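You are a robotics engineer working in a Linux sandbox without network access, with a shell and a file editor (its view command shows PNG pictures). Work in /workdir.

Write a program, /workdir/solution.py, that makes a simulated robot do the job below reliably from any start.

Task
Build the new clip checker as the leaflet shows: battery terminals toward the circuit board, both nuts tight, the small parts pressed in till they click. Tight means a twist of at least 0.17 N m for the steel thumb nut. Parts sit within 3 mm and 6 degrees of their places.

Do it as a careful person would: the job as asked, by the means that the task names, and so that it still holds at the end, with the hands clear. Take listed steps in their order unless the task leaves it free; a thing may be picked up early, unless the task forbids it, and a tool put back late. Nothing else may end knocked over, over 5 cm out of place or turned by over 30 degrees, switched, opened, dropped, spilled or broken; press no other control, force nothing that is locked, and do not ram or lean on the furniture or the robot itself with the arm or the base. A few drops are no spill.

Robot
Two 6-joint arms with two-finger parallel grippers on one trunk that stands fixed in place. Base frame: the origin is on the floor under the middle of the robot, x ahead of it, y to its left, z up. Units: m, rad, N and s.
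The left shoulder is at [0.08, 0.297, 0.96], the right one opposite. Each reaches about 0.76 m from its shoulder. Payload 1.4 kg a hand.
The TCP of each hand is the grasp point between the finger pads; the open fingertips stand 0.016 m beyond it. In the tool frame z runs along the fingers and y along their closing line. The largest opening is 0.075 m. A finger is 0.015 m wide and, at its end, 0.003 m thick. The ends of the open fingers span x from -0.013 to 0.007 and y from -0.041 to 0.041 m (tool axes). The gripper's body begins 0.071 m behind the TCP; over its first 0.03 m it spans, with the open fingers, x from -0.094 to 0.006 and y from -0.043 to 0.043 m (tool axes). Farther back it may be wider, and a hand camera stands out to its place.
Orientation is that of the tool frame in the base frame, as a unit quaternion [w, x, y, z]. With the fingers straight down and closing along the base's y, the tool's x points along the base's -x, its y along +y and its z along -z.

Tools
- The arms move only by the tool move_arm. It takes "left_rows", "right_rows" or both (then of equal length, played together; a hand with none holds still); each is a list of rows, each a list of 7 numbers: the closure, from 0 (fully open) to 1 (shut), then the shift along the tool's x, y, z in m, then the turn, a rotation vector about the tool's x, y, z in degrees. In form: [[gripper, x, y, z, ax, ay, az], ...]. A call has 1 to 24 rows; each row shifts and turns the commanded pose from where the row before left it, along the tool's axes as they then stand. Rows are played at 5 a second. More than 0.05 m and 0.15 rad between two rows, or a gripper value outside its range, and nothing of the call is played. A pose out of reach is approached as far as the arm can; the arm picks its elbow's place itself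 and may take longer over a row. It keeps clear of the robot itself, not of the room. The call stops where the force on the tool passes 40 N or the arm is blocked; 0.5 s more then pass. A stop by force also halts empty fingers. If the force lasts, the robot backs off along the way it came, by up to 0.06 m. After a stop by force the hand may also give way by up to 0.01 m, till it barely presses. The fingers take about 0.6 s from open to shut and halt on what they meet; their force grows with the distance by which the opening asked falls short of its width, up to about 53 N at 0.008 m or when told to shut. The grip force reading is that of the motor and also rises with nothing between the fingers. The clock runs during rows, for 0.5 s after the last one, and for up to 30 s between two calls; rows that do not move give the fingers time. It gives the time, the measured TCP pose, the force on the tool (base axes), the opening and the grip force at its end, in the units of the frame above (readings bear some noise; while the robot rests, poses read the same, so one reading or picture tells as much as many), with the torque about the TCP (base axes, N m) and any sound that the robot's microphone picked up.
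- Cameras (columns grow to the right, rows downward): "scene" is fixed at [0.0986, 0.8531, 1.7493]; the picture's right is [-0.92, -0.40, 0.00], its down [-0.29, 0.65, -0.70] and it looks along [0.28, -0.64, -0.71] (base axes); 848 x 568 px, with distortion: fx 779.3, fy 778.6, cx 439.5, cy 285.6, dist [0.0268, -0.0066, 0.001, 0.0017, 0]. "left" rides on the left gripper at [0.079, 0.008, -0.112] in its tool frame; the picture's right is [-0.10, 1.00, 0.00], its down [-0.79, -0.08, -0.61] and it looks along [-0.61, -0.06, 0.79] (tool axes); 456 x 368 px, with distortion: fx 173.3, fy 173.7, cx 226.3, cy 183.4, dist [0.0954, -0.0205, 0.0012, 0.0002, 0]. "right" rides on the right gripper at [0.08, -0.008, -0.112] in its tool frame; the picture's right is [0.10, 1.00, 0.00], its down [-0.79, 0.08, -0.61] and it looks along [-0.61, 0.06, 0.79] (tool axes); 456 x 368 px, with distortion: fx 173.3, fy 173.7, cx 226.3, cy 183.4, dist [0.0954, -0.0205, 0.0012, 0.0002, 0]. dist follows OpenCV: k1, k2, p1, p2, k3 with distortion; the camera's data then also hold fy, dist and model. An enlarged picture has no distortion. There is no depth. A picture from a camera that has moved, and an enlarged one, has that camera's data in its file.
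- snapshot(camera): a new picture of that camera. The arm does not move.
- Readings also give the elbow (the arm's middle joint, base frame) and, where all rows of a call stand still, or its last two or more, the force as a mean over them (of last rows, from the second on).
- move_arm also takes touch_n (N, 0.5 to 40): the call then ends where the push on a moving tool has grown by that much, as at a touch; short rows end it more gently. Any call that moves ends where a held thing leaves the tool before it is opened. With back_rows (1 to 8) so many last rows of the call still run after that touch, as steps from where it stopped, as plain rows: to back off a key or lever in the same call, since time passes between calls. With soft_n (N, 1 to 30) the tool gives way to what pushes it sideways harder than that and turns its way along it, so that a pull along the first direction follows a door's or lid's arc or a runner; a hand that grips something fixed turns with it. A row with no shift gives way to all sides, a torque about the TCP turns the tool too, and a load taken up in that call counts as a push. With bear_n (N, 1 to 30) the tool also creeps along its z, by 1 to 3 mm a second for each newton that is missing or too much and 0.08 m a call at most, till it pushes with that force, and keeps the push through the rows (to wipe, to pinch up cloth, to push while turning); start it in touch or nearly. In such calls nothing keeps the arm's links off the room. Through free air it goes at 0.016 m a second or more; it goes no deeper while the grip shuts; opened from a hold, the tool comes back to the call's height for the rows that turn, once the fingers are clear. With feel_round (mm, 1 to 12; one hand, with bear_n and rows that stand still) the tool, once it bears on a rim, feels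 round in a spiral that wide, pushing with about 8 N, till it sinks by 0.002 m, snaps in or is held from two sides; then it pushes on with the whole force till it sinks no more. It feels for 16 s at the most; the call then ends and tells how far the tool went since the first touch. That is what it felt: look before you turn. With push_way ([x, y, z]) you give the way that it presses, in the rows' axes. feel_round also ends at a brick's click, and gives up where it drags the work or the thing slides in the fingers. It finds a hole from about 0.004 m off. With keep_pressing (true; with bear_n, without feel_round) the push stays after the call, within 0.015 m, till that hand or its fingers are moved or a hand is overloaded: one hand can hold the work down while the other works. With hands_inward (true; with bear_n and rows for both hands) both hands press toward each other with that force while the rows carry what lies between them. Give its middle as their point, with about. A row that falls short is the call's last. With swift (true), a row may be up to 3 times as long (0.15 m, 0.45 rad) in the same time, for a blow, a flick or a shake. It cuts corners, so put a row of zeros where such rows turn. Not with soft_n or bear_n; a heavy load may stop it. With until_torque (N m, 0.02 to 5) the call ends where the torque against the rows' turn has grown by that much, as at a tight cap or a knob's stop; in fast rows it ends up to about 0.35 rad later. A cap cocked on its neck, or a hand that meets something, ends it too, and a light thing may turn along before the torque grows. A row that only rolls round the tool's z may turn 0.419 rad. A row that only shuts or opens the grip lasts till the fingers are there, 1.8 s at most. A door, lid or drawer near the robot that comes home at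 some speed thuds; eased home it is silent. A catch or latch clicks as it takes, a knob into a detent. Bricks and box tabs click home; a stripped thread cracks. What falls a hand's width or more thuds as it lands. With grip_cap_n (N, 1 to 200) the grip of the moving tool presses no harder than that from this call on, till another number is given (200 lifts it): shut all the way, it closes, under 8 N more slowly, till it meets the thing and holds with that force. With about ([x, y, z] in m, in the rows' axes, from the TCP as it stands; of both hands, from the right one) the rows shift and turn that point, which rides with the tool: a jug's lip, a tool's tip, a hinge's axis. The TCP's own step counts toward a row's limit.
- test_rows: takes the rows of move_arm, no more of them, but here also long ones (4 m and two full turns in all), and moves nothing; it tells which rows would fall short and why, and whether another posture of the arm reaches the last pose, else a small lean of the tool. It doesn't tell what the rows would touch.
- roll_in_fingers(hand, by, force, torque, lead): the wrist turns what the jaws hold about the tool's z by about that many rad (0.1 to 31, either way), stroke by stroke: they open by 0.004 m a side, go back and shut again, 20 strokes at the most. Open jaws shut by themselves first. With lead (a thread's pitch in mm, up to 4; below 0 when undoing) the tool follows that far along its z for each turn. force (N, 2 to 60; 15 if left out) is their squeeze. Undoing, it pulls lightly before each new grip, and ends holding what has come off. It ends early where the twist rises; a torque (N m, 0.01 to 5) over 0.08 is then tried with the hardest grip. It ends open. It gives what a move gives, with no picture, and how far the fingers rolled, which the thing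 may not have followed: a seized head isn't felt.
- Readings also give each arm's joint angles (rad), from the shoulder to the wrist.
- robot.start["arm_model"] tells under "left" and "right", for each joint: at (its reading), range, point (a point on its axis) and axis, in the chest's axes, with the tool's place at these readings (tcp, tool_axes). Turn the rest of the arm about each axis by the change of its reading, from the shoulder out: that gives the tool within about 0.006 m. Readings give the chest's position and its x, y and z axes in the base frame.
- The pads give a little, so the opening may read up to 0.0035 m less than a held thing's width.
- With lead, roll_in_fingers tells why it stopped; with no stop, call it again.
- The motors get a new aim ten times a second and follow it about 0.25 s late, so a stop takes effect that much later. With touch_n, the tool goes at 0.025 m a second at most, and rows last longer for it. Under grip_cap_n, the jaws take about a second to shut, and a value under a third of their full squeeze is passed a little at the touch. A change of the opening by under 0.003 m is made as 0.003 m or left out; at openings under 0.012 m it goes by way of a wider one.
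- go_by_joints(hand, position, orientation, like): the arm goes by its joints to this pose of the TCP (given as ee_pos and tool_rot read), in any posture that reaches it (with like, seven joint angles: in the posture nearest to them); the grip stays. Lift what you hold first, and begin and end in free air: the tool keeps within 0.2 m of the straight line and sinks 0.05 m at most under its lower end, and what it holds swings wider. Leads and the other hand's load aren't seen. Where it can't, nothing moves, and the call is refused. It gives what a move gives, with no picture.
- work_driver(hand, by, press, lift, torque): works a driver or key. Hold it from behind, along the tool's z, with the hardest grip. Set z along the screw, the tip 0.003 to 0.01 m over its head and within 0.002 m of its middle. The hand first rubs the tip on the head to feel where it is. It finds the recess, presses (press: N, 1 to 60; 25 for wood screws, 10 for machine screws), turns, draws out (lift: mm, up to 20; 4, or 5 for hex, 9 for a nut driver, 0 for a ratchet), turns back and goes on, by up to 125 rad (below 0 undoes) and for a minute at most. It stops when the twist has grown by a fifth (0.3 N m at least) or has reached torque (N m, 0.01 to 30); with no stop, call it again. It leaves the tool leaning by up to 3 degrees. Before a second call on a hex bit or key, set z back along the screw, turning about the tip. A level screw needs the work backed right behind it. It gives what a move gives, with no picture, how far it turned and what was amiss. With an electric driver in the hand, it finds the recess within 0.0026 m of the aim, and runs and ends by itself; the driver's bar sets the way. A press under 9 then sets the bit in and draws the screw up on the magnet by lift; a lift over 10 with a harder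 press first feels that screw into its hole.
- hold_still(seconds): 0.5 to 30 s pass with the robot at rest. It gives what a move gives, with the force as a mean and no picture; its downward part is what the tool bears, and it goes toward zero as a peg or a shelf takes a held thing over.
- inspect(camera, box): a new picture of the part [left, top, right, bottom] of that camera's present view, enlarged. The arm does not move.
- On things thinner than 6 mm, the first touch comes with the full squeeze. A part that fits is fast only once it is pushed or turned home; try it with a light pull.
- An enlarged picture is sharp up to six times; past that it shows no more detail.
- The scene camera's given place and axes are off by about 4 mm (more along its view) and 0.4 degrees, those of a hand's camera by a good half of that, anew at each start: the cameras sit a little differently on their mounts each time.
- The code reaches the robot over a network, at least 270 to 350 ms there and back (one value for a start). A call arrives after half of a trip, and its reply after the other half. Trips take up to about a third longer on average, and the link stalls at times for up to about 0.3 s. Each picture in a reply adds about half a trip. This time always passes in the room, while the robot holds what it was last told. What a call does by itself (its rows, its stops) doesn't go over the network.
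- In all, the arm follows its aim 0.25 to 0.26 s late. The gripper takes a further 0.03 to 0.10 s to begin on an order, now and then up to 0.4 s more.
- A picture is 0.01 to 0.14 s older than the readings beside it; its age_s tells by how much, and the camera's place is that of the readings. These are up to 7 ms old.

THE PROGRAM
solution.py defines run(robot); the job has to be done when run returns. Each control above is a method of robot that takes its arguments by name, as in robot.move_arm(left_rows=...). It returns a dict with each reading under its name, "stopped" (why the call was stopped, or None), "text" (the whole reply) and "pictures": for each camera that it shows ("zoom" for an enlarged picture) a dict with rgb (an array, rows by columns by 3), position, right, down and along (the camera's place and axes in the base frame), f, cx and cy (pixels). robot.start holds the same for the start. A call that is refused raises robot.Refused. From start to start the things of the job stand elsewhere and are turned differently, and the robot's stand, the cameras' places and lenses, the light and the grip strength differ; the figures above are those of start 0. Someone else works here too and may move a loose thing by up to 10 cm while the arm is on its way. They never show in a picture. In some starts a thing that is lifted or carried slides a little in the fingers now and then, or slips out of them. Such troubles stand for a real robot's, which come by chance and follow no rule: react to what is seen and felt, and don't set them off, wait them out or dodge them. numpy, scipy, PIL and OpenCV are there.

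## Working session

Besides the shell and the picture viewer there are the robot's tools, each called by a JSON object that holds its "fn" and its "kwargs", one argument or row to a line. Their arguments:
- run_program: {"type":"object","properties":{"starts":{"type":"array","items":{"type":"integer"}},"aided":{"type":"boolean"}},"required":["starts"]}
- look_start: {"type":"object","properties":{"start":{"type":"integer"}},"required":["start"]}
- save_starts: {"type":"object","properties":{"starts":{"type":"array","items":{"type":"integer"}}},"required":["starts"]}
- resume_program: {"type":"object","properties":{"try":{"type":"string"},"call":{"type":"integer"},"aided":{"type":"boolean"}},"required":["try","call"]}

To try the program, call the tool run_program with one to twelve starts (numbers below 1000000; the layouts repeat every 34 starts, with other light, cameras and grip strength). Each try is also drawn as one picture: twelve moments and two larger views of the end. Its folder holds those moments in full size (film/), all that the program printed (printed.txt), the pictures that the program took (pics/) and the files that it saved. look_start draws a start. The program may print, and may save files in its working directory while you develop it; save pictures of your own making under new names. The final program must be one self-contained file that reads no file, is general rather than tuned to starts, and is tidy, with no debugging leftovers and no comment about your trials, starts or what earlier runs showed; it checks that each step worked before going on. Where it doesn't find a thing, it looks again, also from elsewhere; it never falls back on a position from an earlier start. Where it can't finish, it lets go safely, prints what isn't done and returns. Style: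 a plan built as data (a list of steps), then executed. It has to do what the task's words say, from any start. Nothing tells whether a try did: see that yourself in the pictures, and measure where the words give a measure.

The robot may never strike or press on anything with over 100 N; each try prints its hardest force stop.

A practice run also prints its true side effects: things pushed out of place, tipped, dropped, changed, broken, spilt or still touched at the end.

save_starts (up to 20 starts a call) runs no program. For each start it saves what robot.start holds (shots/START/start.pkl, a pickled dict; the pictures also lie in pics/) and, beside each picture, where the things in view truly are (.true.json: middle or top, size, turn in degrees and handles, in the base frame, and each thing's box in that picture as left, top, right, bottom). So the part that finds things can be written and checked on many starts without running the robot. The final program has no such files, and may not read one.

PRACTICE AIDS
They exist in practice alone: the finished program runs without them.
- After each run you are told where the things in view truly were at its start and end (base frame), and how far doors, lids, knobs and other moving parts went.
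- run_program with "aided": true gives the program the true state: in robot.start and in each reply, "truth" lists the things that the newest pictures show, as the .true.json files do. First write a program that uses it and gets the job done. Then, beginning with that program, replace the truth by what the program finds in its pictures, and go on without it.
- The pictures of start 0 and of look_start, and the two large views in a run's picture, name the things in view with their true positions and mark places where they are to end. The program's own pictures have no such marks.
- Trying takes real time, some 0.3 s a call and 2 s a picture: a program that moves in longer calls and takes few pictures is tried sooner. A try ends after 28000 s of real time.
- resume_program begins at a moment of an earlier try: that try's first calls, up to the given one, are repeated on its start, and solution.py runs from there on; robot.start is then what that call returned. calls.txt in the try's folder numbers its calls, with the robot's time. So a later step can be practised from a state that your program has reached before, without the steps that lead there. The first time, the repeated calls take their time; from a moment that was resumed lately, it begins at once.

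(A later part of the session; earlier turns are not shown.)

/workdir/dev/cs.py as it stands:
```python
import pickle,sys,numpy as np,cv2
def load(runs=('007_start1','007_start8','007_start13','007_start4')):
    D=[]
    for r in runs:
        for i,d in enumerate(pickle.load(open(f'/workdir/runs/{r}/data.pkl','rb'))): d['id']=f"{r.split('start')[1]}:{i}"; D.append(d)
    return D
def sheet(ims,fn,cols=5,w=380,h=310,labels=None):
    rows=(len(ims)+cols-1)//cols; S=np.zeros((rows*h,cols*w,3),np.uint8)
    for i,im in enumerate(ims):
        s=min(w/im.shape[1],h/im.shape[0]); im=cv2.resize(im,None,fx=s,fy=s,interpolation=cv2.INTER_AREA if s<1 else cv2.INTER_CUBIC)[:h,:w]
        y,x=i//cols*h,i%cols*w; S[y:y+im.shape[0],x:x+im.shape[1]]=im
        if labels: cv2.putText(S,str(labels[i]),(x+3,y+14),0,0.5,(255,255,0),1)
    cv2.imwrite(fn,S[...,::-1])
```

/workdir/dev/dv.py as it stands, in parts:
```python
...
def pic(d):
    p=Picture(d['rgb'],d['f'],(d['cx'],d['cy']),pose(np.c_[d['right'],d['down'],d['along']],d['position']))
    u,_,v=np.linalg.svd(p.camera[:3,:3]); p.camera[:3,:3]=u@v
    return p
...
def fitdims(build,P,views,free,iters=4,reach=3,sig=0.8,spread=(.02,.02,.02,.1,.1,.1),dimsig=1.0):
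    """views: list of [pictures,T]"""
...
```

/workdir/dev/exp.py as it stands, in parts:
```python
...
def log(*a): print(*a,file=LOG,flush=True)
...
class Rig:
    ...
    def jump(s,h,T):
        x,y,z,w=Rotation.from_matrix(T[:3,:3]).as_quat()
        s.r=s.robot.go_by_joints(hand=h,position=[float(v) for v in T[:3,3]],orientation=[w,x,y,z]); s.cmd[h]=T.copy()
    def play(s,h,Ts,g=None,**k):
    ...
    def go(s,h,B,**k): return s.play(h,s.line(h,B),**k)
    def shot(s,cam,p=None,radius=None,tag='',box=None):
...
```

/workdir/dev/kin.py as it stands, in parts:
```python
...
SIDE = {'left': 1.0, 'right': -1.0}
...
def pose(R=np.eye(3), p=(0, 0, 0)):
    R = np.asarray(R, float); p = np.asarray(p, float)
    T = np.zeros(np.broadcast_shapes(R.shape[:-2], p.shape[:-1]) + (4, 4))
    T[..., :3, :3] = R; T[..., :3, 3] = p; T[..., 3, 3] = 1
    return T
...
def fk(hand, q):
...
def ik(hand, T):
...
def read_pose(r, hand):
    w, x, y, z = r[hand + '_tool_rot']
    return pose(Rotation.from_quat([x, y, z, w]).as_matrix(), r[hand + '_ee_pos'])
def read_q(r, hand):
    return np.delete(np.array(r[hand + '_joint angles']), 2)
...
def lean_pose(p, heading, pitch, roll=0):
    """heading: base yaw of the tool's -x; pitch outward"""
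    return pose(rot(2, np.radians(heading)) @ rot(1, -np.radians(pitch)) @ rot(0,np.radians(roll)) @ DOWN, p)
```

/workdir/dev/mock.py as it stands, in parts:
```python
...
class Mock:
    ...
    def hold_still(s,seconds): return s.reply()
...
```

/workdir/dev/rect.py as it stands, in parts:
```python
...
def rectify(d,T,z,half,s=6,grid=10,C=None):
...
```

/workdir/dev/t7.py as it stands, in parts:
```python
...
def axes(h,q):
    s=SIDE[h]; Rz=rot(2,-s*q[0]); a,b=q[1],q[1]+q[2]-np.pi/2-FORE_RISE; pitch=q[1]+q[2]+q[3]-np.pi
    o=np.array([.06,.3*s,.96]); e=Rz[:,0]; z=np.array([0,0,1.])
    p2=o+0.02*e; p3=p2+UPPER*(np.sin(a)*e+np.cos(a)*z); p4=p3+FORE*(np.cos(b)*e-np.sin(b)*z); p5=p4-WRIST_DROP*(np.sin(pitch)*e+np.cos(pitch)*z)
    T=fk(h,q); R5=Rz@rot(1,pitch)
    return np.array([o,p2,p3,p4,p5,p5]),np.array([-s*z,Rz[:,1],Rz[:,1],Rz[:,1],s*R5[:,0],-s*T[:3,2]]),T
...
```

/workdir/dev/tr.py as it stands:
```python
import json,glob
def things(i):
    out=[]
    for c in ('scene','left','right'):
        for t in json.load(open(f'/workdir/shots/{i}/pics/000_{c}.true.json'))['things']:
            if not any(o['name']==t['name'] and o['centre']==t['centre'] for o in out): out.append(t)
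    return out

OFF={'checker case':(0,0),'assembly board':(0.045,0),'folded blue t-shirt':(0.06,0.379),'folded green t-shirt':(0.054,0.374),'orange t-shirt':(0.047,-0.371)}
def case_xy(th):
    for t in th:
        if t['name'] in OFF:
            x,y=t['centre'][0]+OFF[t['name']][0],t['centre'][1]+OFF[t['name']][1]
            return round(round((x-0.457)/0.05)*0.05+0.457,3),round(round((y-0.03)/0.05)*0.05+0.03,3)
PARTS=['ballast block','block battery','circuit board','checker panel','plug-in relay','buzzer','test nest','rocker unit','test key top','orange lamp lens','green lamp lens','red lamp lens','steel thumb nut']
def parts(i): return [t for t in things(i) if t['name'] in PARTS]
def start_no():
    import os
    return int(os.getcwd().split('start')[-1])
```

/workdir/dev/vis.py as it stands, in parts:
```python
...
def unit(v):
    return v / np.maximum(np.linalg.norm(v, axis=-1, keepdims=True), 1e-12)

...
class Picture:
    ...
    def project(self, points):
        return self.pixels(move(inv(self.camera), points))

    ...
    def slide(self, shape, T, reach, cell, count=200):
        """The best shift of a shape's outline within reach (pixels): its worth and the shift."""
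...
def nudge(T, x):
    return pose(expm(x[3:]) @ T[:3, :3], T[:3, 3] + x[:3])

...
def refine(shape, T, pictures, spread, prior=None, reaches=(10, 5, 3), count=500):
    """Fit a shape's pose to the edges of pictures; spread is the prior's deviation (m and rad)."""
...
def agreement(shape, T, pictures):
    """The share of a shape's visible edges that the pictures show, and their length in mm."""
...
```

```bash
cd /workdir/dev && cat > t13.py <<'E'
from dv import *; from models import *
D=load(); views={}
def tiltR(t,yaw): return rot(2,yaw)@rot(1,t)
for name,(build,P) in SMALL.items():
    sh=build(P); V=[]
    for d in D:
        if not d['tag'].endswith(name): continue
        st=int(d['id'].split(':')[0]); p=pic(d)
        c=[t for t in tr.parts(st) if t['name']==d['tag']]; t=min(c,key=lambda t:np.linalg.norm(p.project(np.array(t['centre']))-p.size/2))
        tl=np.radians(t['tilt']); yaws=np.radians(np.arange(0,360,10))
        if t['tilt'] in(0,180): Rs=[tiltR(tl,np.radians(t['yaw']+k)) for k in(-3,0,3)]
        elif build in(key,lens,buzzer,nut): Rs=[tiltR(tl,y) for y in yaws]
        else: Rs=[tiltR(tl,y)@rot(2,k) for y in yaws for k in np.radians(np.arange(0,180,90 if abs(t['tilt']-90)<3 else 15))]
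        c=[]
        for R in Rs:
            T=pose(R,t['centre']); s,dd=p.slide(sh,T,150,4); z=(inv(p.camera)@T)[2,3]; c.append((s,nudge(T,np.r_[p.camera[:3,:2]@dd*z/p.f,0,0,0])))
        c.sort(key=lambda x:-x[0]); b=[]
        for s,T in c[:6]:
            T,_=refine(sh,T,[p],(.005,.005,.005,.08,.08,.08),reaches=(12,6,3)); a,L=agreement(sh,T,[p]); b.append(((a-.15)*L,a,T))
        _,a,T=max(b,key=lambda x:x[0]); V.append([[p],T,a,d['id'],t['tilt']])
    print(name,[(v[3],v[4],round(v[2],2)) for v in V if v[2]>0.2]); views[name]=[[v[3],v[1],v[2],v[4]] for v in V]
pickle.dump(views,open('/tmp/small_views.pkl','wb'))
E
time python3 t13.py | sed 's/np.float64//g; s/[(),\x27]//g'
```

```text
test key top [1:8 0 0.79 1:15 0 0.67 1:16 0 0.51 8:43 0 0.84 8:44 0 0.74 13:41 180 0.67 13:42 180 0.68 4:8 0 0.62 4:47 0 0.67 4:48 0 0.6]
lens [1:9 90 0.63 1:10 92 0.65 1:11 90 0.64 1:43 90 0.57 1:47 90 0.52 1:48 90 0.52 1:65 92 0.62 1:66 92 0.6 8:10 90 0.53 8:39 90 0.48 8:40 90 0.68 8:45 90 0.66 8:46 90 0.69 8:60 90 0.63 13:15 90 0.6 13:16 90 0.53 13:21 90 0.57 13:22 90 0.66 13:51 90 0.41 13:52 90 0.44 4:9 90 0.63 4:10 180 0.71 4:11 92 0.64 4:17 180 0.73 4:19 90 0.65 4:20 90 0.24 4:69 92 0.55]
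buzzer [1:5 0 0.81 1:45 0 0.65 1:46 0 0.72 8:5 90 0.69 8:61 90 0.76 8:62 90 0.74 13:5 0 0.47 13:43 0 0.68 13:44 0 0.68 4:43 0 0.64]
steel thumb nut [1:12 0 0.61 1:13 0 0.65 1:19 0 0.59 1:20 0 0.55 1:39 0 0.56 1:40 0 0.59 8:15 0 0.61 8:16 0 0.65 8:17 180 0.51 8:18 180 0.52 13:17 0 0.71 13:18 0 0.66 13:23 0 0.7 13:24 0 0.64 4:12 0 0.76 4:13 0 0.68 4:23 0 0.67 4:24 0 0.68 4:45 0 0.58 4:46 0 0.6]
ballast block [1:0 12 0.68 1:41 12 0.62 1:42 12 0.58 8:0 14 0.26 8:41 14 0.6 8:42 14 0.58 13:47 0 0.59 13:48 0 0.59 4:0 0 0.69 4:67 0 0.61 4:68 0 0.63]
plug-in relay [1:4 0 0.87 1:59 0 0.8 1:60 0 0.78 8:4 0 0.23 8:47 0 0.69 8:48 0 0.85 13:4 90 0.35 13:69 90 0.27 13:70 90 0.26 4:4 0 0.76 4:15 0 0.84]
test nest [1:6 0 0.6 1:17 0 0.55 1:18 0 0.46 8:6 0 0.56 8:59 0 0.32 13:49 0 0.83 13:50 0 0.63 4:6 22 0.6 4:21 22 0.64 4:22 22 0.64]
rocker unit [1:7 0 0.66 1:21 0 0.48 1:22 0 0.5 8:7 0 0.52 8:21 0 0.56 8:22 0 0.62 13:19 0 0.62 13:20 0 0.67 4:7 90 0.68 4:41 90 0.7 4:42 90 0.74]
block battery [1:1 0 0.63 1:57 0 0.6 1:58 0 0.56 8:19 0 0.72 8:20 0 0.68 13:1 0 0.43 13:45 0 0.67 13:46 0 0.75 4:1 0 0.65 4:49 0 0.6 4:50 0 0.68]
real	0m15.254s
user	0m14.877s
sys	0m0.430s
```

```bash
cd /workdir/dev && cat > t14.py <<'E'
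from dv import *; from models import *
D={d['id']:d for d in load()}; views=pickle.load(open('/tmp/small_views.pkl','rb')); out={}
SPR=(.01,.01,.01,.1,.1,.1)
for name,(build,P) in SMALL.items():
    V=[[[pic(D[i])],T,i,t] for i,T,a,t in views[name] if a>0.45]
    fixed={'test key top':'r','lens':'r','buzzer':'r','steel thumb nut':'h r','ballast block':'L','plug-in relay':'W','test nest':'L','rocker unit':'L','block battery':'W x'}[name].split()
    free=[k for k in P if k not in fixed]; print(name,end=': ')
    import io,contextlib
    with contextlib.redirect_stdout(io.StringIO()): P=fitdims(build,P,V,free,reach=6,iters=5,spread=SPR)
    P=fitdims(build,P,V,free,reach=3,iters=5,spread=SPR); out[name]=P; sh=build(P)
    print('    ',np.array([agreement(sh,v[1],v[0])[0] for v in V]))
    if name=='test key top':
        for v in V:
            print('  ',v[2],v[3],end=' '); fitdims(build,P,[v[:2]],['c1','z1'],reach=3,iters=5,spread=SPR)
pickle.dump(out,open('/tmp/small.pkl','wb'))
E
time python3 t14.py
```

```text
test key top: h=16.64(?0.2), c0=-0.10, z0=-0.54(?0.7), c1=0.99, z1=1.25
     [0.78 0.62 0.48 0.77 0.69 0.71 0.67 0.62 0.63 0.57]
   1:8 0 c1=1.03, z1=1.07(?0.3)
   1:15 0 c1=0.99, z1=1.00(?0.4)
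   1:16 0 c1=0.96, z1=1.28
   8:43 0 c1=1.00, z1=0.96(?0.3)
   8:44 0 c1=0.93, z1=1.43
   13:41 180 c1=0.99(?1.0), z1=1.47(?0.4)
   13:42 180 c1=0.99(?1.0), z1=1.37(?0.4)
   4:8 0 c1=0.92, z1=1.35
   4:47 0 c1=1.01, z1=1.09(?0.3)
   4:48 0 c1=0.95, z1=1.28
lens: h=18.20, c0=0.84, z0=0.74, z1=13.77, r2=5.82, z2=16.38, r3=3.66(?0.2), z3=17.49
     [0.72 0.63 0.67 0.63 0.59 0.56 0.63 0.62 0.61 0.47 0.75 0.69 0.78 0.62 0.56 0.62 0.6  0.7  0.65 0.72 0.7  0.75 0.78 0.58]
buzzer: h=15.96, c0=0.71, z0=0.99, d=1.59
     [0.82 0.68 0.72 0.72 0.79 0.76 0.49 0.69 0.69 0.66]
steel thumb nut: hr=3.26, hz=0.69, hc=0.85, br=6.96, bz=3.95, r0=11.41, z0=1.08, z1=6.67(?0.3), r1=11.44
     [0.57 0.65 0.64 0.64 0.59 0.67 0.69 0.78 0.57 0.56 0.78 0.76 0.77 0.74 0.76 0.74 0.74 0.78 0.67 0.71]
ballast block: W=29.88, h=15.90(?0.7), c0=0.80(?1.0), z0=0.90(?0.7), c1=0.51, z1=3.36(?0.3)
     [0.86 0.83 0.68 0.84 0.77 0.77 0.76 0.7  0.66 0.63]
plug-in relay: L=15.09, h=18.21(?0.7), c0=0.99(?1.0), z0=0.89(?0.7)
     [0.87 0.81 0.79 0.71 0.87 0.79 0.84]
test nest: W=28.07, h=22.29(?0.1), c0=0.10, z0=0.18(?0.2), pL=11.68, pW=9.03, pd=12.54, px=-0.20, py=0.09
     [0.72 0.59 0.52 0.5  0.82 0.67 0.65 0.71 0.65]
rocker unit: W=14.91, h=17.99(?1.0), c0=0.96, z0=1.04, bh=14.91, tL=18.00, tW=10.77, mid=15.89, e0=17.79, e1=17.81
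     [0.69 0.55 0.54 0.58 0.66 0.68 0.67 0.72 0.71 0.74 0.78]
block battery: L=46.02, h=16.67, c=0.84, r0=3.13, r1=3.14, tx=24.59, ty=6.31
     [0.64 0.6  0.56 0.73 0.67 0.66 0.76 0.68 0.61 0.68]
real	0m10.335s
user	0m11.252s
sys	0m0.299s
```

```bash
cd /workdir/dev && cat > t15.py <<'E'
from dv import *; from models import *
D={d['id']:d for d in load()}; views=pickle.load(open('/tmp/small_views.pkl','rb')); SPR=(.01,.01,.01,.1,.1,.1)
P=dict(r=9,h=17,c0=1,z0=1.0,c1=1,z1=1.25); ims=[]
for i,T,a,t in views['test key top']:
    if t==180: T=T@pose(rot(0,np.pi))
    p=pic(D[i]); v=[[p],T]; ray=unit(p.camera[:3,3]-T[:3,3])
    print(i,t,'view',round(np.degrees(np.arccos(ray[2]))),'px/mm %.1f'%(p.f/(inv(p.camera)@T)[2,3]/1e3),end=' '); Q=fitdims(key,P,[v],['c1','z1'],reach=4,iters=8,spread=(.01,.01,.01,.05,.05,.05))
    if i in('8:44','13:41','13:42','4:48'):
        c=p.project(v[1][:3,3]+[0,0,.008]).astype(int); im=p.rgb[max(c[1]-70,0):c[1]+50,max(c[0]-70,0):c[0]+70].astype(float); im=(im-im.min())/(np.percentile(im,99.5)-im.min()); ims.append((255*np.clip(im,0,1)).astype(np.uint8))
sheet(ims,'v.png',4,480,420)
E
time python3 t15.py
```

```text
1:8 0 view 18 px/mm 3.9 c1=1.02, z1=0.99(?0.3)
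1:15 0 view 11 px/mm 5.9 c1=0.99, z1=0.97(?0.3)
1:16 0 view 32 px/mm 5.6 c1=0.99, z1=1.13
8:8 0 view 50 px/mm 4.3 c1=0.74(?0.2), z1=0.78(?0.2)
8:43 0 view 7 px/mm 6.3 c1=1.06, z1=2.19(?0.7)
8:44 0 view 30 px/mm 5.4 c1=0.90, z1=1.34
13:8 180 view 55 px/mm 4.5 c1=0.40(?0.2), z1=0.63(?0.3)
13:41 180 view 30 px/mm 5.2 c1=-0.06, z1=0.17(?0.3)
13:42 180 view 34 px/mm 5.2 c1=0.86, z1=1.32(?0.1)
4:8 0 view 35 px/mm 5.5 c1=0.94, z1=1.23
4:47 0 view 10 px/mm 6.2 c1=1.02, z1=1.06(?0.3)
4:48 0 view 32 px/mm 5.5 c1=1.01, z1=0.98
real	0m1.218s
user	0m1.300s
sys	0m0.111s
```

View /workdir/dev/v.png

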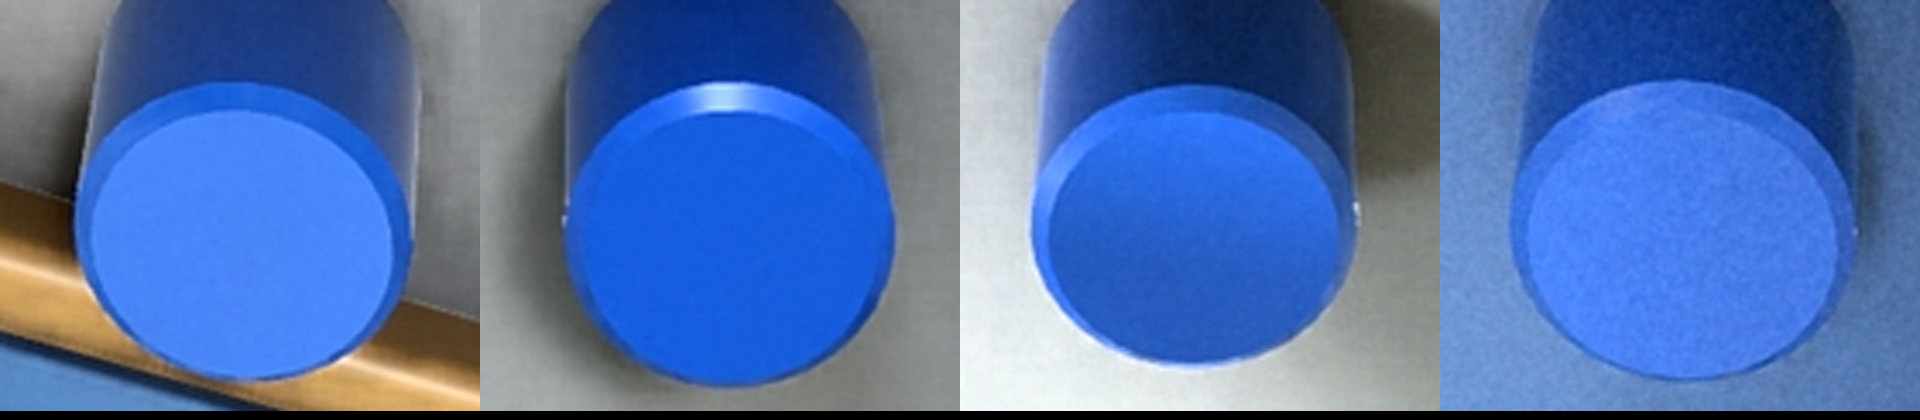

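```bash
cd /workdir/dev
cat > t16.py <<'E'
from dv import *; from rect import *
ims=[]; cams=[]
for st in range(20):
    s=pickle.load(open(f'/workdir/shots/{st}/start.pkl','rb')); d=s['pictures']['scene']; cams.append(np.r_[st,np.array(d['position'])-np.r_[tr.case_xy(tr.things(st)),0]])
print(np.array(cams).round(1).tolist())
for st in (0,2,5,12):
    s=pickle.load(open(f'/workdir/shots/{st}/start.pkl','rb')); d=dict(s['pictures']['scene']); d['rgb']=cv2.undistort(d['rgb'],K(d),np.array(d['dist']))
    ims.append(rectify(d,pose(rot(2,-np.pi/2),[*tr.case_xy(tr.things(st)),0.74]),5,(520,400),0.92,100))
sheet(ims,'v.png',2,957,736)
for t in tr.things(0):
    if t['name'] not in tr.PARTS: print(t['name'],(np.array(t['centre'])-np.r_[tr.case_xy(tr.things(0)),0]),t.get('size'),t.get('yaw'))
P=np.array([np.array(t['centre'][:2])-tr.case_xy(tr.things(i)) for i in range(20) for t in tr.parts(i) if 'panel' not in t['name']]); print(P.min(0),P.max(0))
P=np.array([np.array(t['centre'][:2])-tr.case_xy(tr.things(i)) for i in range(20) for t in tr.parts(i) if 'panel' in t['name']]); print(P.min(0),P.max(0))
E
python3 t16.py
```

```text
[[0.0, -0.4, 0.8, 1.7], [1.0, -0.3, -0.3, 1.8], [2.0, -0.4, 0.6, 1.5], [3.0, -0.2, -1.1, 1.6], [4.0, -0.2, -0.7, 1.4], [5.0, -0.1, 0.6, 1.4], [6.0, -0.2, -0.7, 1.6], [7.0, -0.2, -0.7, 1.5], [8.0, -0.2, 0.7, 1.5], [9.0, -0.4, 0.7, 1.3], [10.0, -0.2, 0.3, 1.7], [11.0, -0.4, 0.6, 1.4], [12.0, -0.3, -0.2, 1.7], [13.0, -0.3, -0.7, 1.4], [14.0, -0.2, -0.7, 1.5], [15.0, -0.2, -0.6, 1.5], [16.0, -0.2, -0.4, 1.7], [17.0, -0.5, -0.1, 1.8], [18.0, -0.2, -0.2, 1.8], [19.0, -0.4, 0.6, 1.5]]
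folded blue t-shirt [-0.06 -0.38  0.77] [0.18, 0.199, 0.02] -89.0
folded green t-shirt [-0.05 -0.37  0.75] [0.18, 0.199, 0.02] -91.0
[-0.23 -0.28] [0.17 0.29]
[-0.05  0.16] [0.1  0.21]
```

View /workdir/dev/v.png

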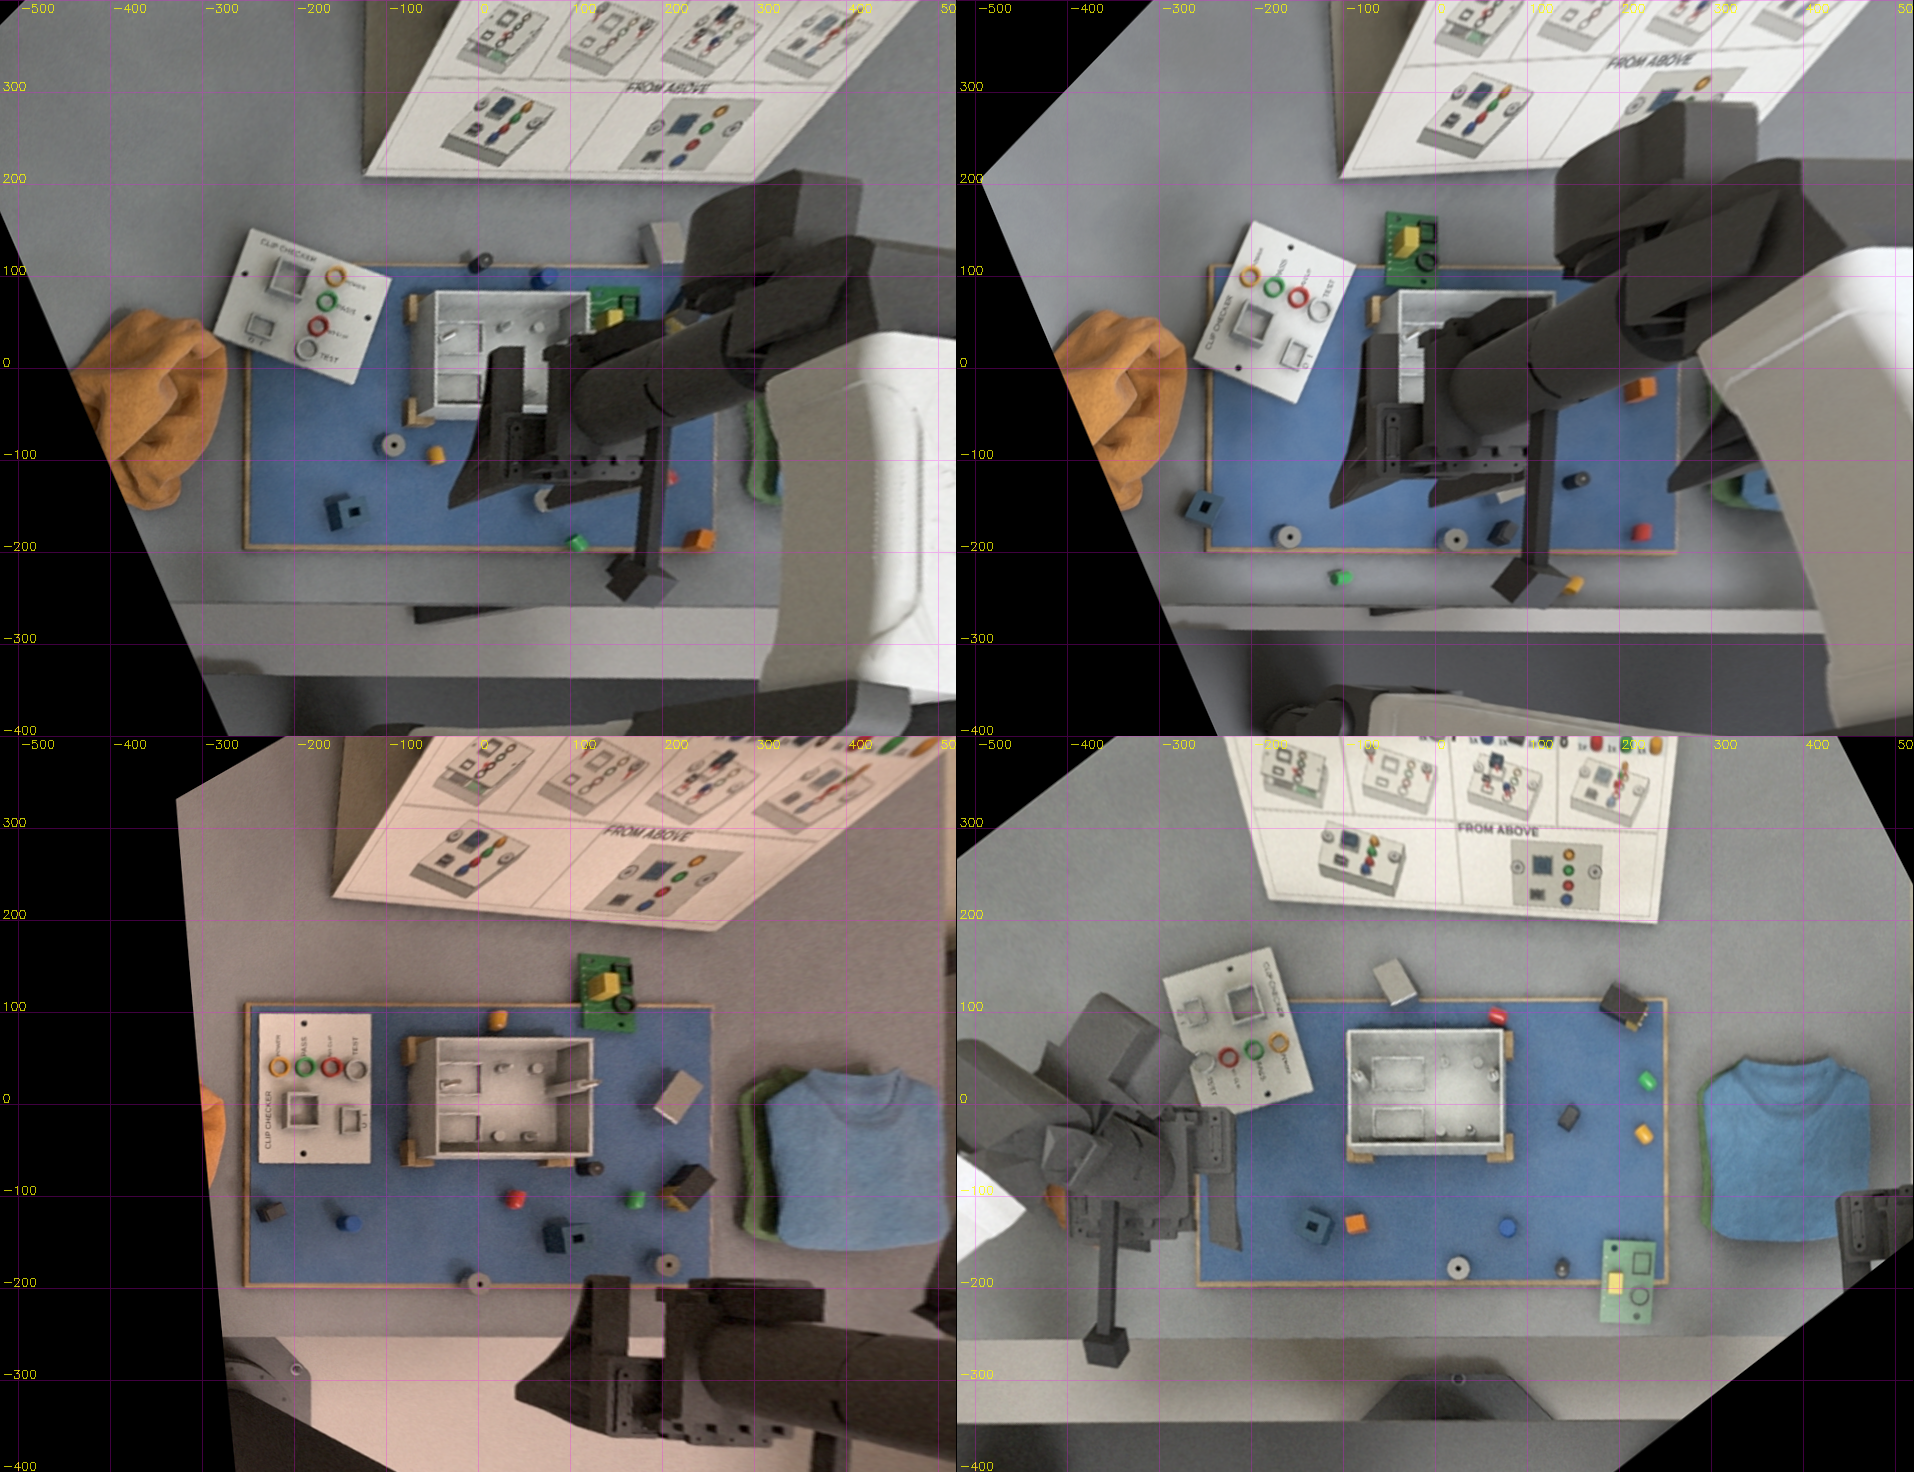

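```bash
cd /workdir
cat > solution.py <<'E'
import sys; sys.path.insert(0,'/workdir/dev')
from exp import *
import tr
def run(robot):
    R=Rig(robot); st=tr.start_no(); rng=np.random.default_rng(st); rec=[]
    cx,cy=tr.case_xy(tr.things(st)); P=np.array([t['centre'][:2] for t in tr.parts(st)]+[[cx,cy]]); rad=np.array([max(t['size'][:2])*.7 for t in tr.parts(st)]+[0.1])
    park={'left':lean_pose([0.22,0.55,1.0],50,0),'right':lean_pose([0.22,-0.55,1.0],-50,0)}
    for h in SIDE: R.jump(h,park[h])
    def note(h,tag):
        r=R.r; rec.append(dict(h=h,tag=tag,qc=ik(h,R.cmd[h])[0],q=ik(h,read_pose(r,h))[0],qr=read_q(r,h),F=r[h+'_force'],Fm=r.get(h+'_mean force'),M=r[h+'_moment'],t=r['clock'],stop=r['stopped'],w=r[h+'_gripper_width'])); pickle.dump(rec,open('rec.pkl','wb'))
    for h in SIDE:
        G=np.array([(cx+a,cy+b*SIDE[h]) for a in np.arange(-.16,.05,.01) for b in np.arange(0.0,.2,.01)]); G=G[G[:,0]>0.28]
        spot=G[np.argmax((np.linalg.norm(G[:,None]-P,axis=2)-rad).min(1))]; az=np.degrees(np.arctan2(spot[1]-0.3*SIDE[h],spot[0]-0.06))
        V=lean_pose([*spot,0.87],az,5); R.jump(h,V)
        for g in (0,0.35,0.7):
            R.play(h,[V]*5,g); R.shot(h,tag='tips',box=[150,130,302,254])
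        R.play(h,[V]*4,1); q0=ik(h,V)[0]; q=q0.copy()
        if h=='left':
            for s in (1,-1,1):
                for k in range(9):
                    q=q+s*(0.004 if k<7 else 0.012); R.play(h,[fk(h,q)]); note(h,'step')
                R.r=robot.hold_still(seconds=2); note(h,'hold')
            for n,a in ((1,.03),(3,.03),(8,.03),(8,.1),(3,.1)):
                for s in (-1,1):
                    R.play(h,[fk(h,q+s*a*np.array([1,.5,-.5,1,1,1])*(k+1)/n) for k in range(n)]); q=q+s*a*np.array([1,.5,-.5,1,1,1]); note(h,f'ramp{n}_{a}')
        for head,pitch in ((0,0),(0,25),(70,10)) if h=='left' else ((0,15),):
            V=lean_pose([*spot,0.86],az+head,pitch)
            if ik(h,V)[1]<0.05: continue
            R.go(h,V); R.go(h,lean_pose([*spot,0.785],az+head,pitch)); F0=R.r[h+'_force'][2]; z=0.785
            for k in range(16):
                z-=0.005; R.play(h,[lean_pose([*spot,z],az+head,pitch)]*3); note(h,f'press{head}_{pitch}')
                if abs(R.r[h+'_force'][2]-F0)>27 or R.r['stopped']: break
            if k>3 and pitch==0: log(R.r['text'])
            while z<0.785 and not R.r['stopped']:
                z+=0.01; R.play(h,[lean_pose([*spot,z],az+head,pitch)]*3); note(h,f'back{head}_{pitch}')
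            R.go(h,V)
        R.jump(h,park[h])
E
python3 dev/mock.py 1 9 7 12
```

```text
1 calls 162 rows 431 pics 6
9 calls 162 rows 431 pics 6
7 calls 162 rows 431 pics 6
12 calls 162 rows 432 pics 6
```

{"fn": "run_program", "kwargs": {
  "starts": [1,9,7]
}}

```text
start 1: the program ran to its end; ended at 218 s after 150 calls; force stops 0; side effects: none; picture: runs/009_start1/film.png
truly, at the start (base frame, m): ballast block middle [0.239, -0.073, 0.753], turned 37.0 degrees; block battery middle [0.485, -0.082, 0.758], turned -179.0 degrees; circuit board middle [0.578, -0.037, 0.757], turned 34.0 degrees; checker panel middle [0.472, 0.213, 0.757], turned 0.0 degrees; plug-in relay middle [0.519, -0.195, 0.759], turned -10.0 degrees; buzzer middle [0.353, -0.129, 0.758], turned 144.0 degrees; test nest middle [0.297, 0.199, 0.761], turned 92.0 degrees; rocker unit middle [0.361, 0.063, 0.759], turned -136.0 degrees; test key top middle [0.268, 0.107, 0.758], turned -20.0 degrees; orange lamp lens middle [0.283, -0.145, 0.757], turned 151.0 degrees; green lamp lens middle [0.584, -0.252, 0.747], turned 131.0 degrees; red lamp lens middle [0.398, -0.167, 0.757], turned -23.0 degrees; steel thumb nut middle [0.491, 0.299, 0.747], turned 174.0 degrees; steel thumb nut middle [0.346, 0.171, 0.757], turned 126.0 degrees; folded blue t-shirt middle [0.397, -0.349, 0.77], turned -89.0 degrees; folded green t-shirt middle [0.403, -0.344, 0.75], turned -91.0 degrees
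truly, at the end (base frame, m): ballast block middle [0.239, -0.073, 0.753], turned 37.0 degrees; block battery middle [0.485, -0.082, 0.758], turned -179.0 degrees; circuit board middle [0.579, -0.037, 0.757], turned 34.0 degrees; checker panel middle [0.472, 0.213, 0.757], turned 0.0 degrees; plug-in relay middle [0.519, -0.195, 0.759], turned -10.0 degrees; buzzer middle [0.353, -0.129, 0.758], turned 144.0 degrees; test nest middle [0.297, 0.199, 0.761], turned 92.0 degrees; rocker unit middle [0.361, 0.063, 0.759], turned -136.0 degrees; test key top middle [0.268, 0.107, 0.758], turned -20.0 degrees; orange lamp lens middle [0.284, -0.145, 0.757], turned 151.0 degrees; green lamp lens middle [0.584, -0.252, 0.747], turned 131.0 degrees; red lamp lens middle [0.398, -0.167, 0.757], turned -23.0 degrees; steel thumb nut middle [0.491, 0.299, 0.747], turned 174.0 degrees; steel thumb nut middle [0.346, 0.171, 0.757], turned 126.0 degrees; sample box right lid wing middle [0.302, 0.683, 0.741], turned to 0.0 degrees (shut 90.0, open 0.0); sample box lid flap middle [0.402, 0.591, 0.741], turned to 0.0 degrees (shut 90.0, open 0.0)
truly, parts that move: sample box lid flap turns from 90 (shut) to 0 (open) degrees: 0 at the start, 0 to 0 on the way, 0 at the end; sample box right lid wing turns from 90 (shut) to 0 (open) degrees: 0 at the start, 0 to 0 on the way, 0 at the end

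start 9: the program ran to its end; ended at 211 s after 151 calls; force stops 0; side effects: none; picture: runs/009_start9/film.png
truly, at the start (base frame, m): ballast block middle [0.405, -0.092, 0.758], turned 124.0 degrees; block battery middle [0.517, 0.007, 0.758], turned -46.0 degrees; circuit board middle [0.634, -0.007, 0.756], turned 99.0 degrees; checker panel middle [0.566, 0.33, 0.757], turned -148.0 degrees; plug-in relay middle [0.401, 0.131, 0.759], turned 43.0 degrees; buzzer middle [0.611, 0.175, 0.758], turned 75.0 degrees; test nest middle [0.32, 0.107, 0.761], turned 26.0 degrees; rocker unit middle [0.284, -0.102, 0.749], turned -3.0 degrees; test key top middle [0.421, 0.376, 0.758], turned -31.0 degrees; orange lamp lens middle [0.61, 0.127, 0.757], turned -32.0 degrees; green lamp lens middle [0.556, -0.053, 0.757], turned 123.0 degrees; red lamp lens middle [0.393, 0.029, 0.757], turned 13.0 degrees; steel thumb nut middle [0.322, 0.349, 0.757], turned -155.0 degrees; steel thumb nut middle [0.407, 0.202, 0.757], turned -66.0 degrees; assembly board middle [0.462, 0.13, 0.751], turned -90.0 degrees; folded blue t-shirt middle [0.447, -0.249, 0.77], turned -89.0 degrees
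truly, at the end (base frame, m): ballast block middle [0.405, -0.092, 0.758], turned 124.0 degrees; block battery middle [0.517, 0.007, 0.758], turned -46.0 degrees; circuit board middle [0.635, -0.007, 0.756], turned 99.0 degrees; checker panel middle [0.567, 0.33, 0.757], turned -148.0 degrees; plug-in relay middle [0.402, 0.131, 0.759], turned 43.0 degrees; buzzer middle [0.612, 0.175, 0.758], turned 75.0 degrees; test nest middle [0.321, 0.107, 0.761], turned 26.0 degrees; rocker unit middle [0.284, -0.102, 0.749], turned -3.0 degrees; test key top middle [0.422, 0.376, 0.758], turned -31.0 degrees; orange lamp lens middle [0.61, 0.127, 0.757], turned -32.0 degrees; green lamp lens middle [0.556, -0.052, 0.757], turned 123.0 degrees; red lamp lens middle [0.393, 0.029, 0.757], turned 13.0 degrees; steel thumb nut middle [0.323, 0.349, 0.757], turned -155.0 degrees; steel thumb nut middle [0.408, 0.202, 0.757], turned -66.0 degrees; orange t-shirt middle [0.461, 0.501, 0.77], its own corners (two of the hem, then the upper outer ends) [[0.407, 0.483, 0.741], [0.419, 0.546, 0.741], [0.448, 0.597, 0.741], [0.507, 0.479, 0.745]], the middle of its top edge [0.45, 0.554, 0.771], 21% lying open; sample box lid flap middle [0.452, 0.691, 0.741], turned to 0.0 degrees (shut 90.0, open 0.0)
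truly, parts that move: sample box lid flap turns from 90 (shut) to 0 (open) degrees: 0 at the start, 0 to 0 on the way, 0 at the end

start 7: the program ran to its end; ended at 198 s after 138 calls; force stops 0; side effects: none; picture: runs/009_start7/film.png
truly, at the start (base frame, m): ballast block middle [0.523, 0.059, 0.755], turned 106.0 degrees; block battery middle [0.532, -0.18, 0.754], turned 135.0 degrees; circuit board middle [0.43, -0.135, 0.759], turned -32.0 degrees; checker panel middle [0.359, 0.21, 0.757], turned 97.0 degrees; plug-in relay middle [0.3, -0.002, 0.759], turned -1.0 degrees; buzzer middle [0.224, -0.185, 0.758], turned -28.0 degrees; test nest middle [0.227, 0.001, 0.761], turned -79.0 degrees; rocker unit middle [0.239, 0.243, 0.759], turned 162.0 degrees; test key top middle [0.474, 0.145, 0.758], turned 22.0 degrees; orange lamp lens middle [0.191, -0.202, 0.747], turned 85.0 degrees; green lamp lens middle [0.306, -0.084, 0.757], turned -5.0 degrees; red lamp lens middle [0.237, 0.115, 0.757], turned 90.0 degrees; steel thumb nut middle [0.213, 0.168, 0.757], turned 68.0 degrees; steel thumb nut middle [0.192, 0.225, 0.747], turned -148.0 degrees; assembly board middle [0.362, 0.03, 0.751], turned -90.0 degrees; checker case middle [0.407, 0.03, 0.777], turned -90.0 degrees
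truly, at the end (base frame, m): ballast block middle [0.524, 0.059, 0.754], turned 105.0 degrees; block battery middle [0.532, -0.18, 0.754], turned 135.0 degrees; circuit board middle [0.43, -0.135, 0.759], turned -32.0 degrees; checker panel middle [0.359, 0.21, 0.757], turned 97.0 degrees; plug-in relay middle [0.3, -0.002, 0.759], turned -1.0 degrees; test nest middle [0.227, 0.001, 0.761], turned -79.0 degrees; rocker unit middle [0.239, 0.243, 0.759], turned 162.0 degrees; test key top middle [0.474, 0.145, 0.758], turned 22.0 degrees; green lamp lens middle [0.306, -0.084, 0.757], turned -5.0 degrees; red lamp lens middle [0.237, 0.115, 0.757], turned 90.0 degrees; steel thumb nut middle [0.213, 0.168, 0.757], turned 68.0 degrees; steel thumb nut middle [0.192, 0.225, 0.747], turned -148.0 degrees; sample box right lid wing middle [0.252, 0.683, 0.741], turned to 0.0 degrees (shut 90.0, open 0.0); sample box lid flap middle [0.352, 0.591, 0.741], turned to 0.0 degrees (shut 90.0, open 0.0); orange t-shirt middle [0.36, 0.401, 0.77], its own corners (two of the hem, then the upper outer ends) [[0.307, 0.383, 0.741], [0.319, 0.446, 0.741], [0.348, 0.498, 0.741], [0.406, 0.38, 0.745]], the middle of its top edge [0.35, 0.454, 0.771], 21% lying open; sample box lid middle [0.352, 0.687, 0.741], turned to 0.0 degrees (shut 90.0, open 0.0)
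truly, parts that move: sample box right lid wing turns from 90 (shut) to 0 (open) degrees: 0 at the start, 0 to 0 on the way, 0 at the end; sample box lid flap turns from 90 (shut) to 0 (open) degrees: 0 at the start, 0 to 0 on the way, 0 at the end; sample box lid turns from 90 (shut) to 0 (open) degrees: 0 at the start, 0 to 0 on the way, 0 at the end
```

```bash
cd /workdir/dev && cat ../runs/009_start1/log.txt | head -c 900; cat > t17.py <<'E'
from t7 import *
np.set_printoptions(precision=1)
R=pickle.load(open('../runs/009_start9/rec.pkl','rb')); q0=R[0]['qc']-0.004
for i,r in enumerate(R):
    if r['tag'] in('step','hold') and 10<=i<20 or r['tag'].startswith('ramp'): print(r['tag'],((r['qc']-r['q'])*1e3).round(),((r['qr']-q0)*1e3).round() if i<20 else '')
for st in (1,9,7):
    R=pickle.load(open(f'../runs/009_start{st}/rec.pkl','rb')); print(st,[(abs(r['qc']-r['q'])*1e3).round().tolist() for r in R[:30] if r['tag']=='hold'])
R=pickle.load(open('../runs/009_start9/rec.pkl','rb'))
for r in R:
    if r['tag'] in('press0_25','back0_25'):
        P,A,T=axes(r['h'],r['q']); tq=np.array([A[j]@(np.cross(T[:3,3]-P[j],r['F'])+r['M']) for j in range(6)]); print(r['tag'][:5],(fk(r['h'],r['qc'])[2,3]*1e3).round(),T[:3,3]*1e3,np.array(r['F']),((r['qc']-r['q'])*1e3).round(),tq)
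E
python3 t17.py
```

```text
clock: 96.2
left_ee_pos: [0.2977, 0.0279, 0.762]
left_tool_rot: [-0.007, 0.412, 0.911, 0.005]
left_force: [-3.0, 2.6, 29.2]
left_mean force: [-3.78, 3.55, 28.69]
left_moment: [0.03, -0.04, 0.02]
left_gripper_width: 0.0
left_finger_force: 46.0
left_joint angles: [0.853, 0.773, 0.0, 1.662, 0.723, 1.574, 0.005]
left_elbow: [0.1943, 0.1459, 1.1491]
right_ee_pos: [0.2196, -0.551, 0.9999]
right_tool_rot: [0.002, 0.423, 0.906, -0.004]
right_force: [-0.8, 0.9, -1.4]
right_mean force: [-0.11, 0.15, -0.36]
right_moment: [-0.03, 0.01, 0.0]
right_gripper_width: 0.0749
right_finger_force: 0.1
right_joint angles: [-0.986, 0.264, 0.0, 1.447, 1.424, 1.576, -0.112]
right_elbow: [0.109, -0.3741, 1.2149]
left joints allow a turn about the tool's z of: [2.094, -2.094]
chest position: [-0.0005, -0.0001, 0.96]
chest axes: [[1.0, 0.0, 0.0003], [0.0, 1.0, 0.0], [-0.0003, 0.0, 1.0]]
step [ 2.  1. -3. -0. -2.  0.] [44. 47. 51. 49. 49. 47.]
step [ 2. -5. -2. -5. -5. -2.] [41. 47. 48. 47. 49. 45.]
step [ 4. -8. -0. -4. -2. -2.] [37. 47. 41. 43. 42. 42.]
step [ 2. -5.  0. -0. -3. -3.] [35. 42. 37. 35. 38. 40.]
step [-3. -6. -3. -1. -1.  0.] [34. 38. 36. 35. 33. 31.]
step [-1. -3. -6.  0. -2.  1.] [28. 33. 32. 29. 29. 28.]
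step [-2. -2. -7. -1. -2. -1.] [27. 26. 32. 24. 26. 26.]
step [-2. -8. -1. -7. -3. -3.] [13. 21. 13. 19. 14. 16.]
step [-5. -6. -6. -2. -8. -9.] [4. 7. 4. 5. 9. 9.]
hold [-5. -6. -6. -2. -8. -9.] [4. 7. 4. 5. 9. 9.]
ramp1_0.03 [ -3. -10.   7.  -1.  -4.  -2.] 
ramp1_0.03 [-2.  1.  1.  5. -2. -2.] 
ramp3_0.03 [ -5. -11.  13. -10.  -4.  -6.] 
ramp3_0.03 [ 6.  1.  1. -0.  8.  6.] 
ramp8_0.03 [-6. -6.  3. -7. -8. -4.] 
ramp8_0.03 [ 0.  4. -1.  1.  6.  2.] 
ramp8_0.1 [-4. -5.  2. -4. -5. -5.] 
ramp8_0.1 [ 4. -0.  5. -3.  6.  6.] 
ramp3_0.1 [ -6. -10.  10.  -7.  -9.  -3.] 
ramp3_0.1 [ 5.  2. -0.  6.  4.  5.] 
1 [[2.0, 10.0, 3.0, 5.0, 7.0, 2.0], [2.0, 9.0, 5.0, 0.0, 7.0, 0.0], [3.0, 6.0, 3.0, 4.0, 10.0, 6.0]]
9 [[6.0, 6.0, 2.0, 8.0, 1.0, 4.0], [5.0, 6.0, 6.0, 2.0, 8.0, 9.0], [1.0, 0.0, 5.0, 3.0, 4.0, 3.0]]
7 [[0.0, 0.0, 13.0, 2.0, 4.0, 1.0], [2.0, 6.0, 3.0, 10.0, 4.0, 1.0], [0.0, 4.0, 3.0, 0.0, 6.0, 2.0]]
press 780.0 [389.9 289.6 782.7] [ 0.  -0.1  1. ] [-0.  3. 10. -8.  2.  2.] [ 0.  -0.3 -0.2 -0.  -0.  -0. ]
press 775.0 [388.7 289.8 777.4] [-0.2 -0.4  0.9] [-1.  5.  6. -8. -1. -0.] [ 0.1 -0.2 -0.1 -0.  -0.1  0. ]
press 770.0 [389.  289.4 772.5] [ 0.5 -0.3  0.7] [-1.  6.  5. -6.  1.  1.] [ 0.1 -0.3 -0.3 -0.1 -0.  -0. ]
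press 765.0 [389.3 289.4 767.6] [ 0.1 -0.4  0. ] [ -1.   5.   9. -10.   1.   1.] [ 0.2  0.   0.   0.  -0.1  0. ]
press 760.0 [390.  289.6 765. ] [-0.4  0.7  4.7] [ -0.  13.   9. -14.   2.   2.] [-0.2 -1.4 -0.8 -0.2  0.1 -0. ]
press 755.0 [390.  289.8 764.7] [-3.2  0.6 10.2] [  0.  31.  11. -35.   2.   2.] [-0.2 -2.5 -0.7  0.2  0.1 -0. ]
press 750.0 [390.  289.6 764.4] [-5.7  0.4 16.6] [ -0.  49.  12. -52.   2.   2.] [-0.1 -3.9 -0.9  0.4  0.  -0. ]
press 745.0 [390.  289.8 764.2] [-8.1  0.4 20.3] [ -1.  68.  14. -72.  -1.   2.] [-0.  -4.6 -0.6  0.7  0.  -0. ]
press 740.0 [390.  290.1 763.8] [-11.7   0.2  27.7] [ -1.  86.  15. -92.  -3.   2.] [ 0.1 -6.2 -0.6  1.1 -0.  -0. ]
press 735.0 [388.5 290.2 761. ] [-12.3   0.4  32.8] [  -1.   96.   17. -112.   -2.    2.] [-0.  -7.5 -1.2  1.   0.  -0. ]
back0 745.0 [389.9 290.6 763.9] [-6.1  0.3 23. ] [  1.  67.  13. -71.  -2.   1.] [-0.1 -5.8 -2.   0.1  0.1 -0. ]
back0 755.0 [390.3 291.  764.5] [-3.5 -0.8 10.3] [  3.  30.  10. -31.   1.   3.] [ 0.2 -2.5 -0.6  0.2 -0.1  0.1]
back0 765.0 [390.1 290.8 765.3] [ 2.  -0.6 -1.1] [ 3. -3.  3.  9.  0.  3.] [ 0.2 -0.1 -0.7 -0.5 -0.1  0. ]
back0 775.0 [385.6 291.  773.9] [-0.8 -0.6 -1.1] [ 3. -1. -4.  2.  1.  3.] [ 0.2  0.5  0.6  0.2 -0.1  0. ]
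back0 785.0 [385.5 290.7 783.3] [-0.9 -0.5 -1.2] [ 2. -3. -5.  5.  0.  2.] [ 0.1  0.5  0.6  0.2 -0.   0. ]
```

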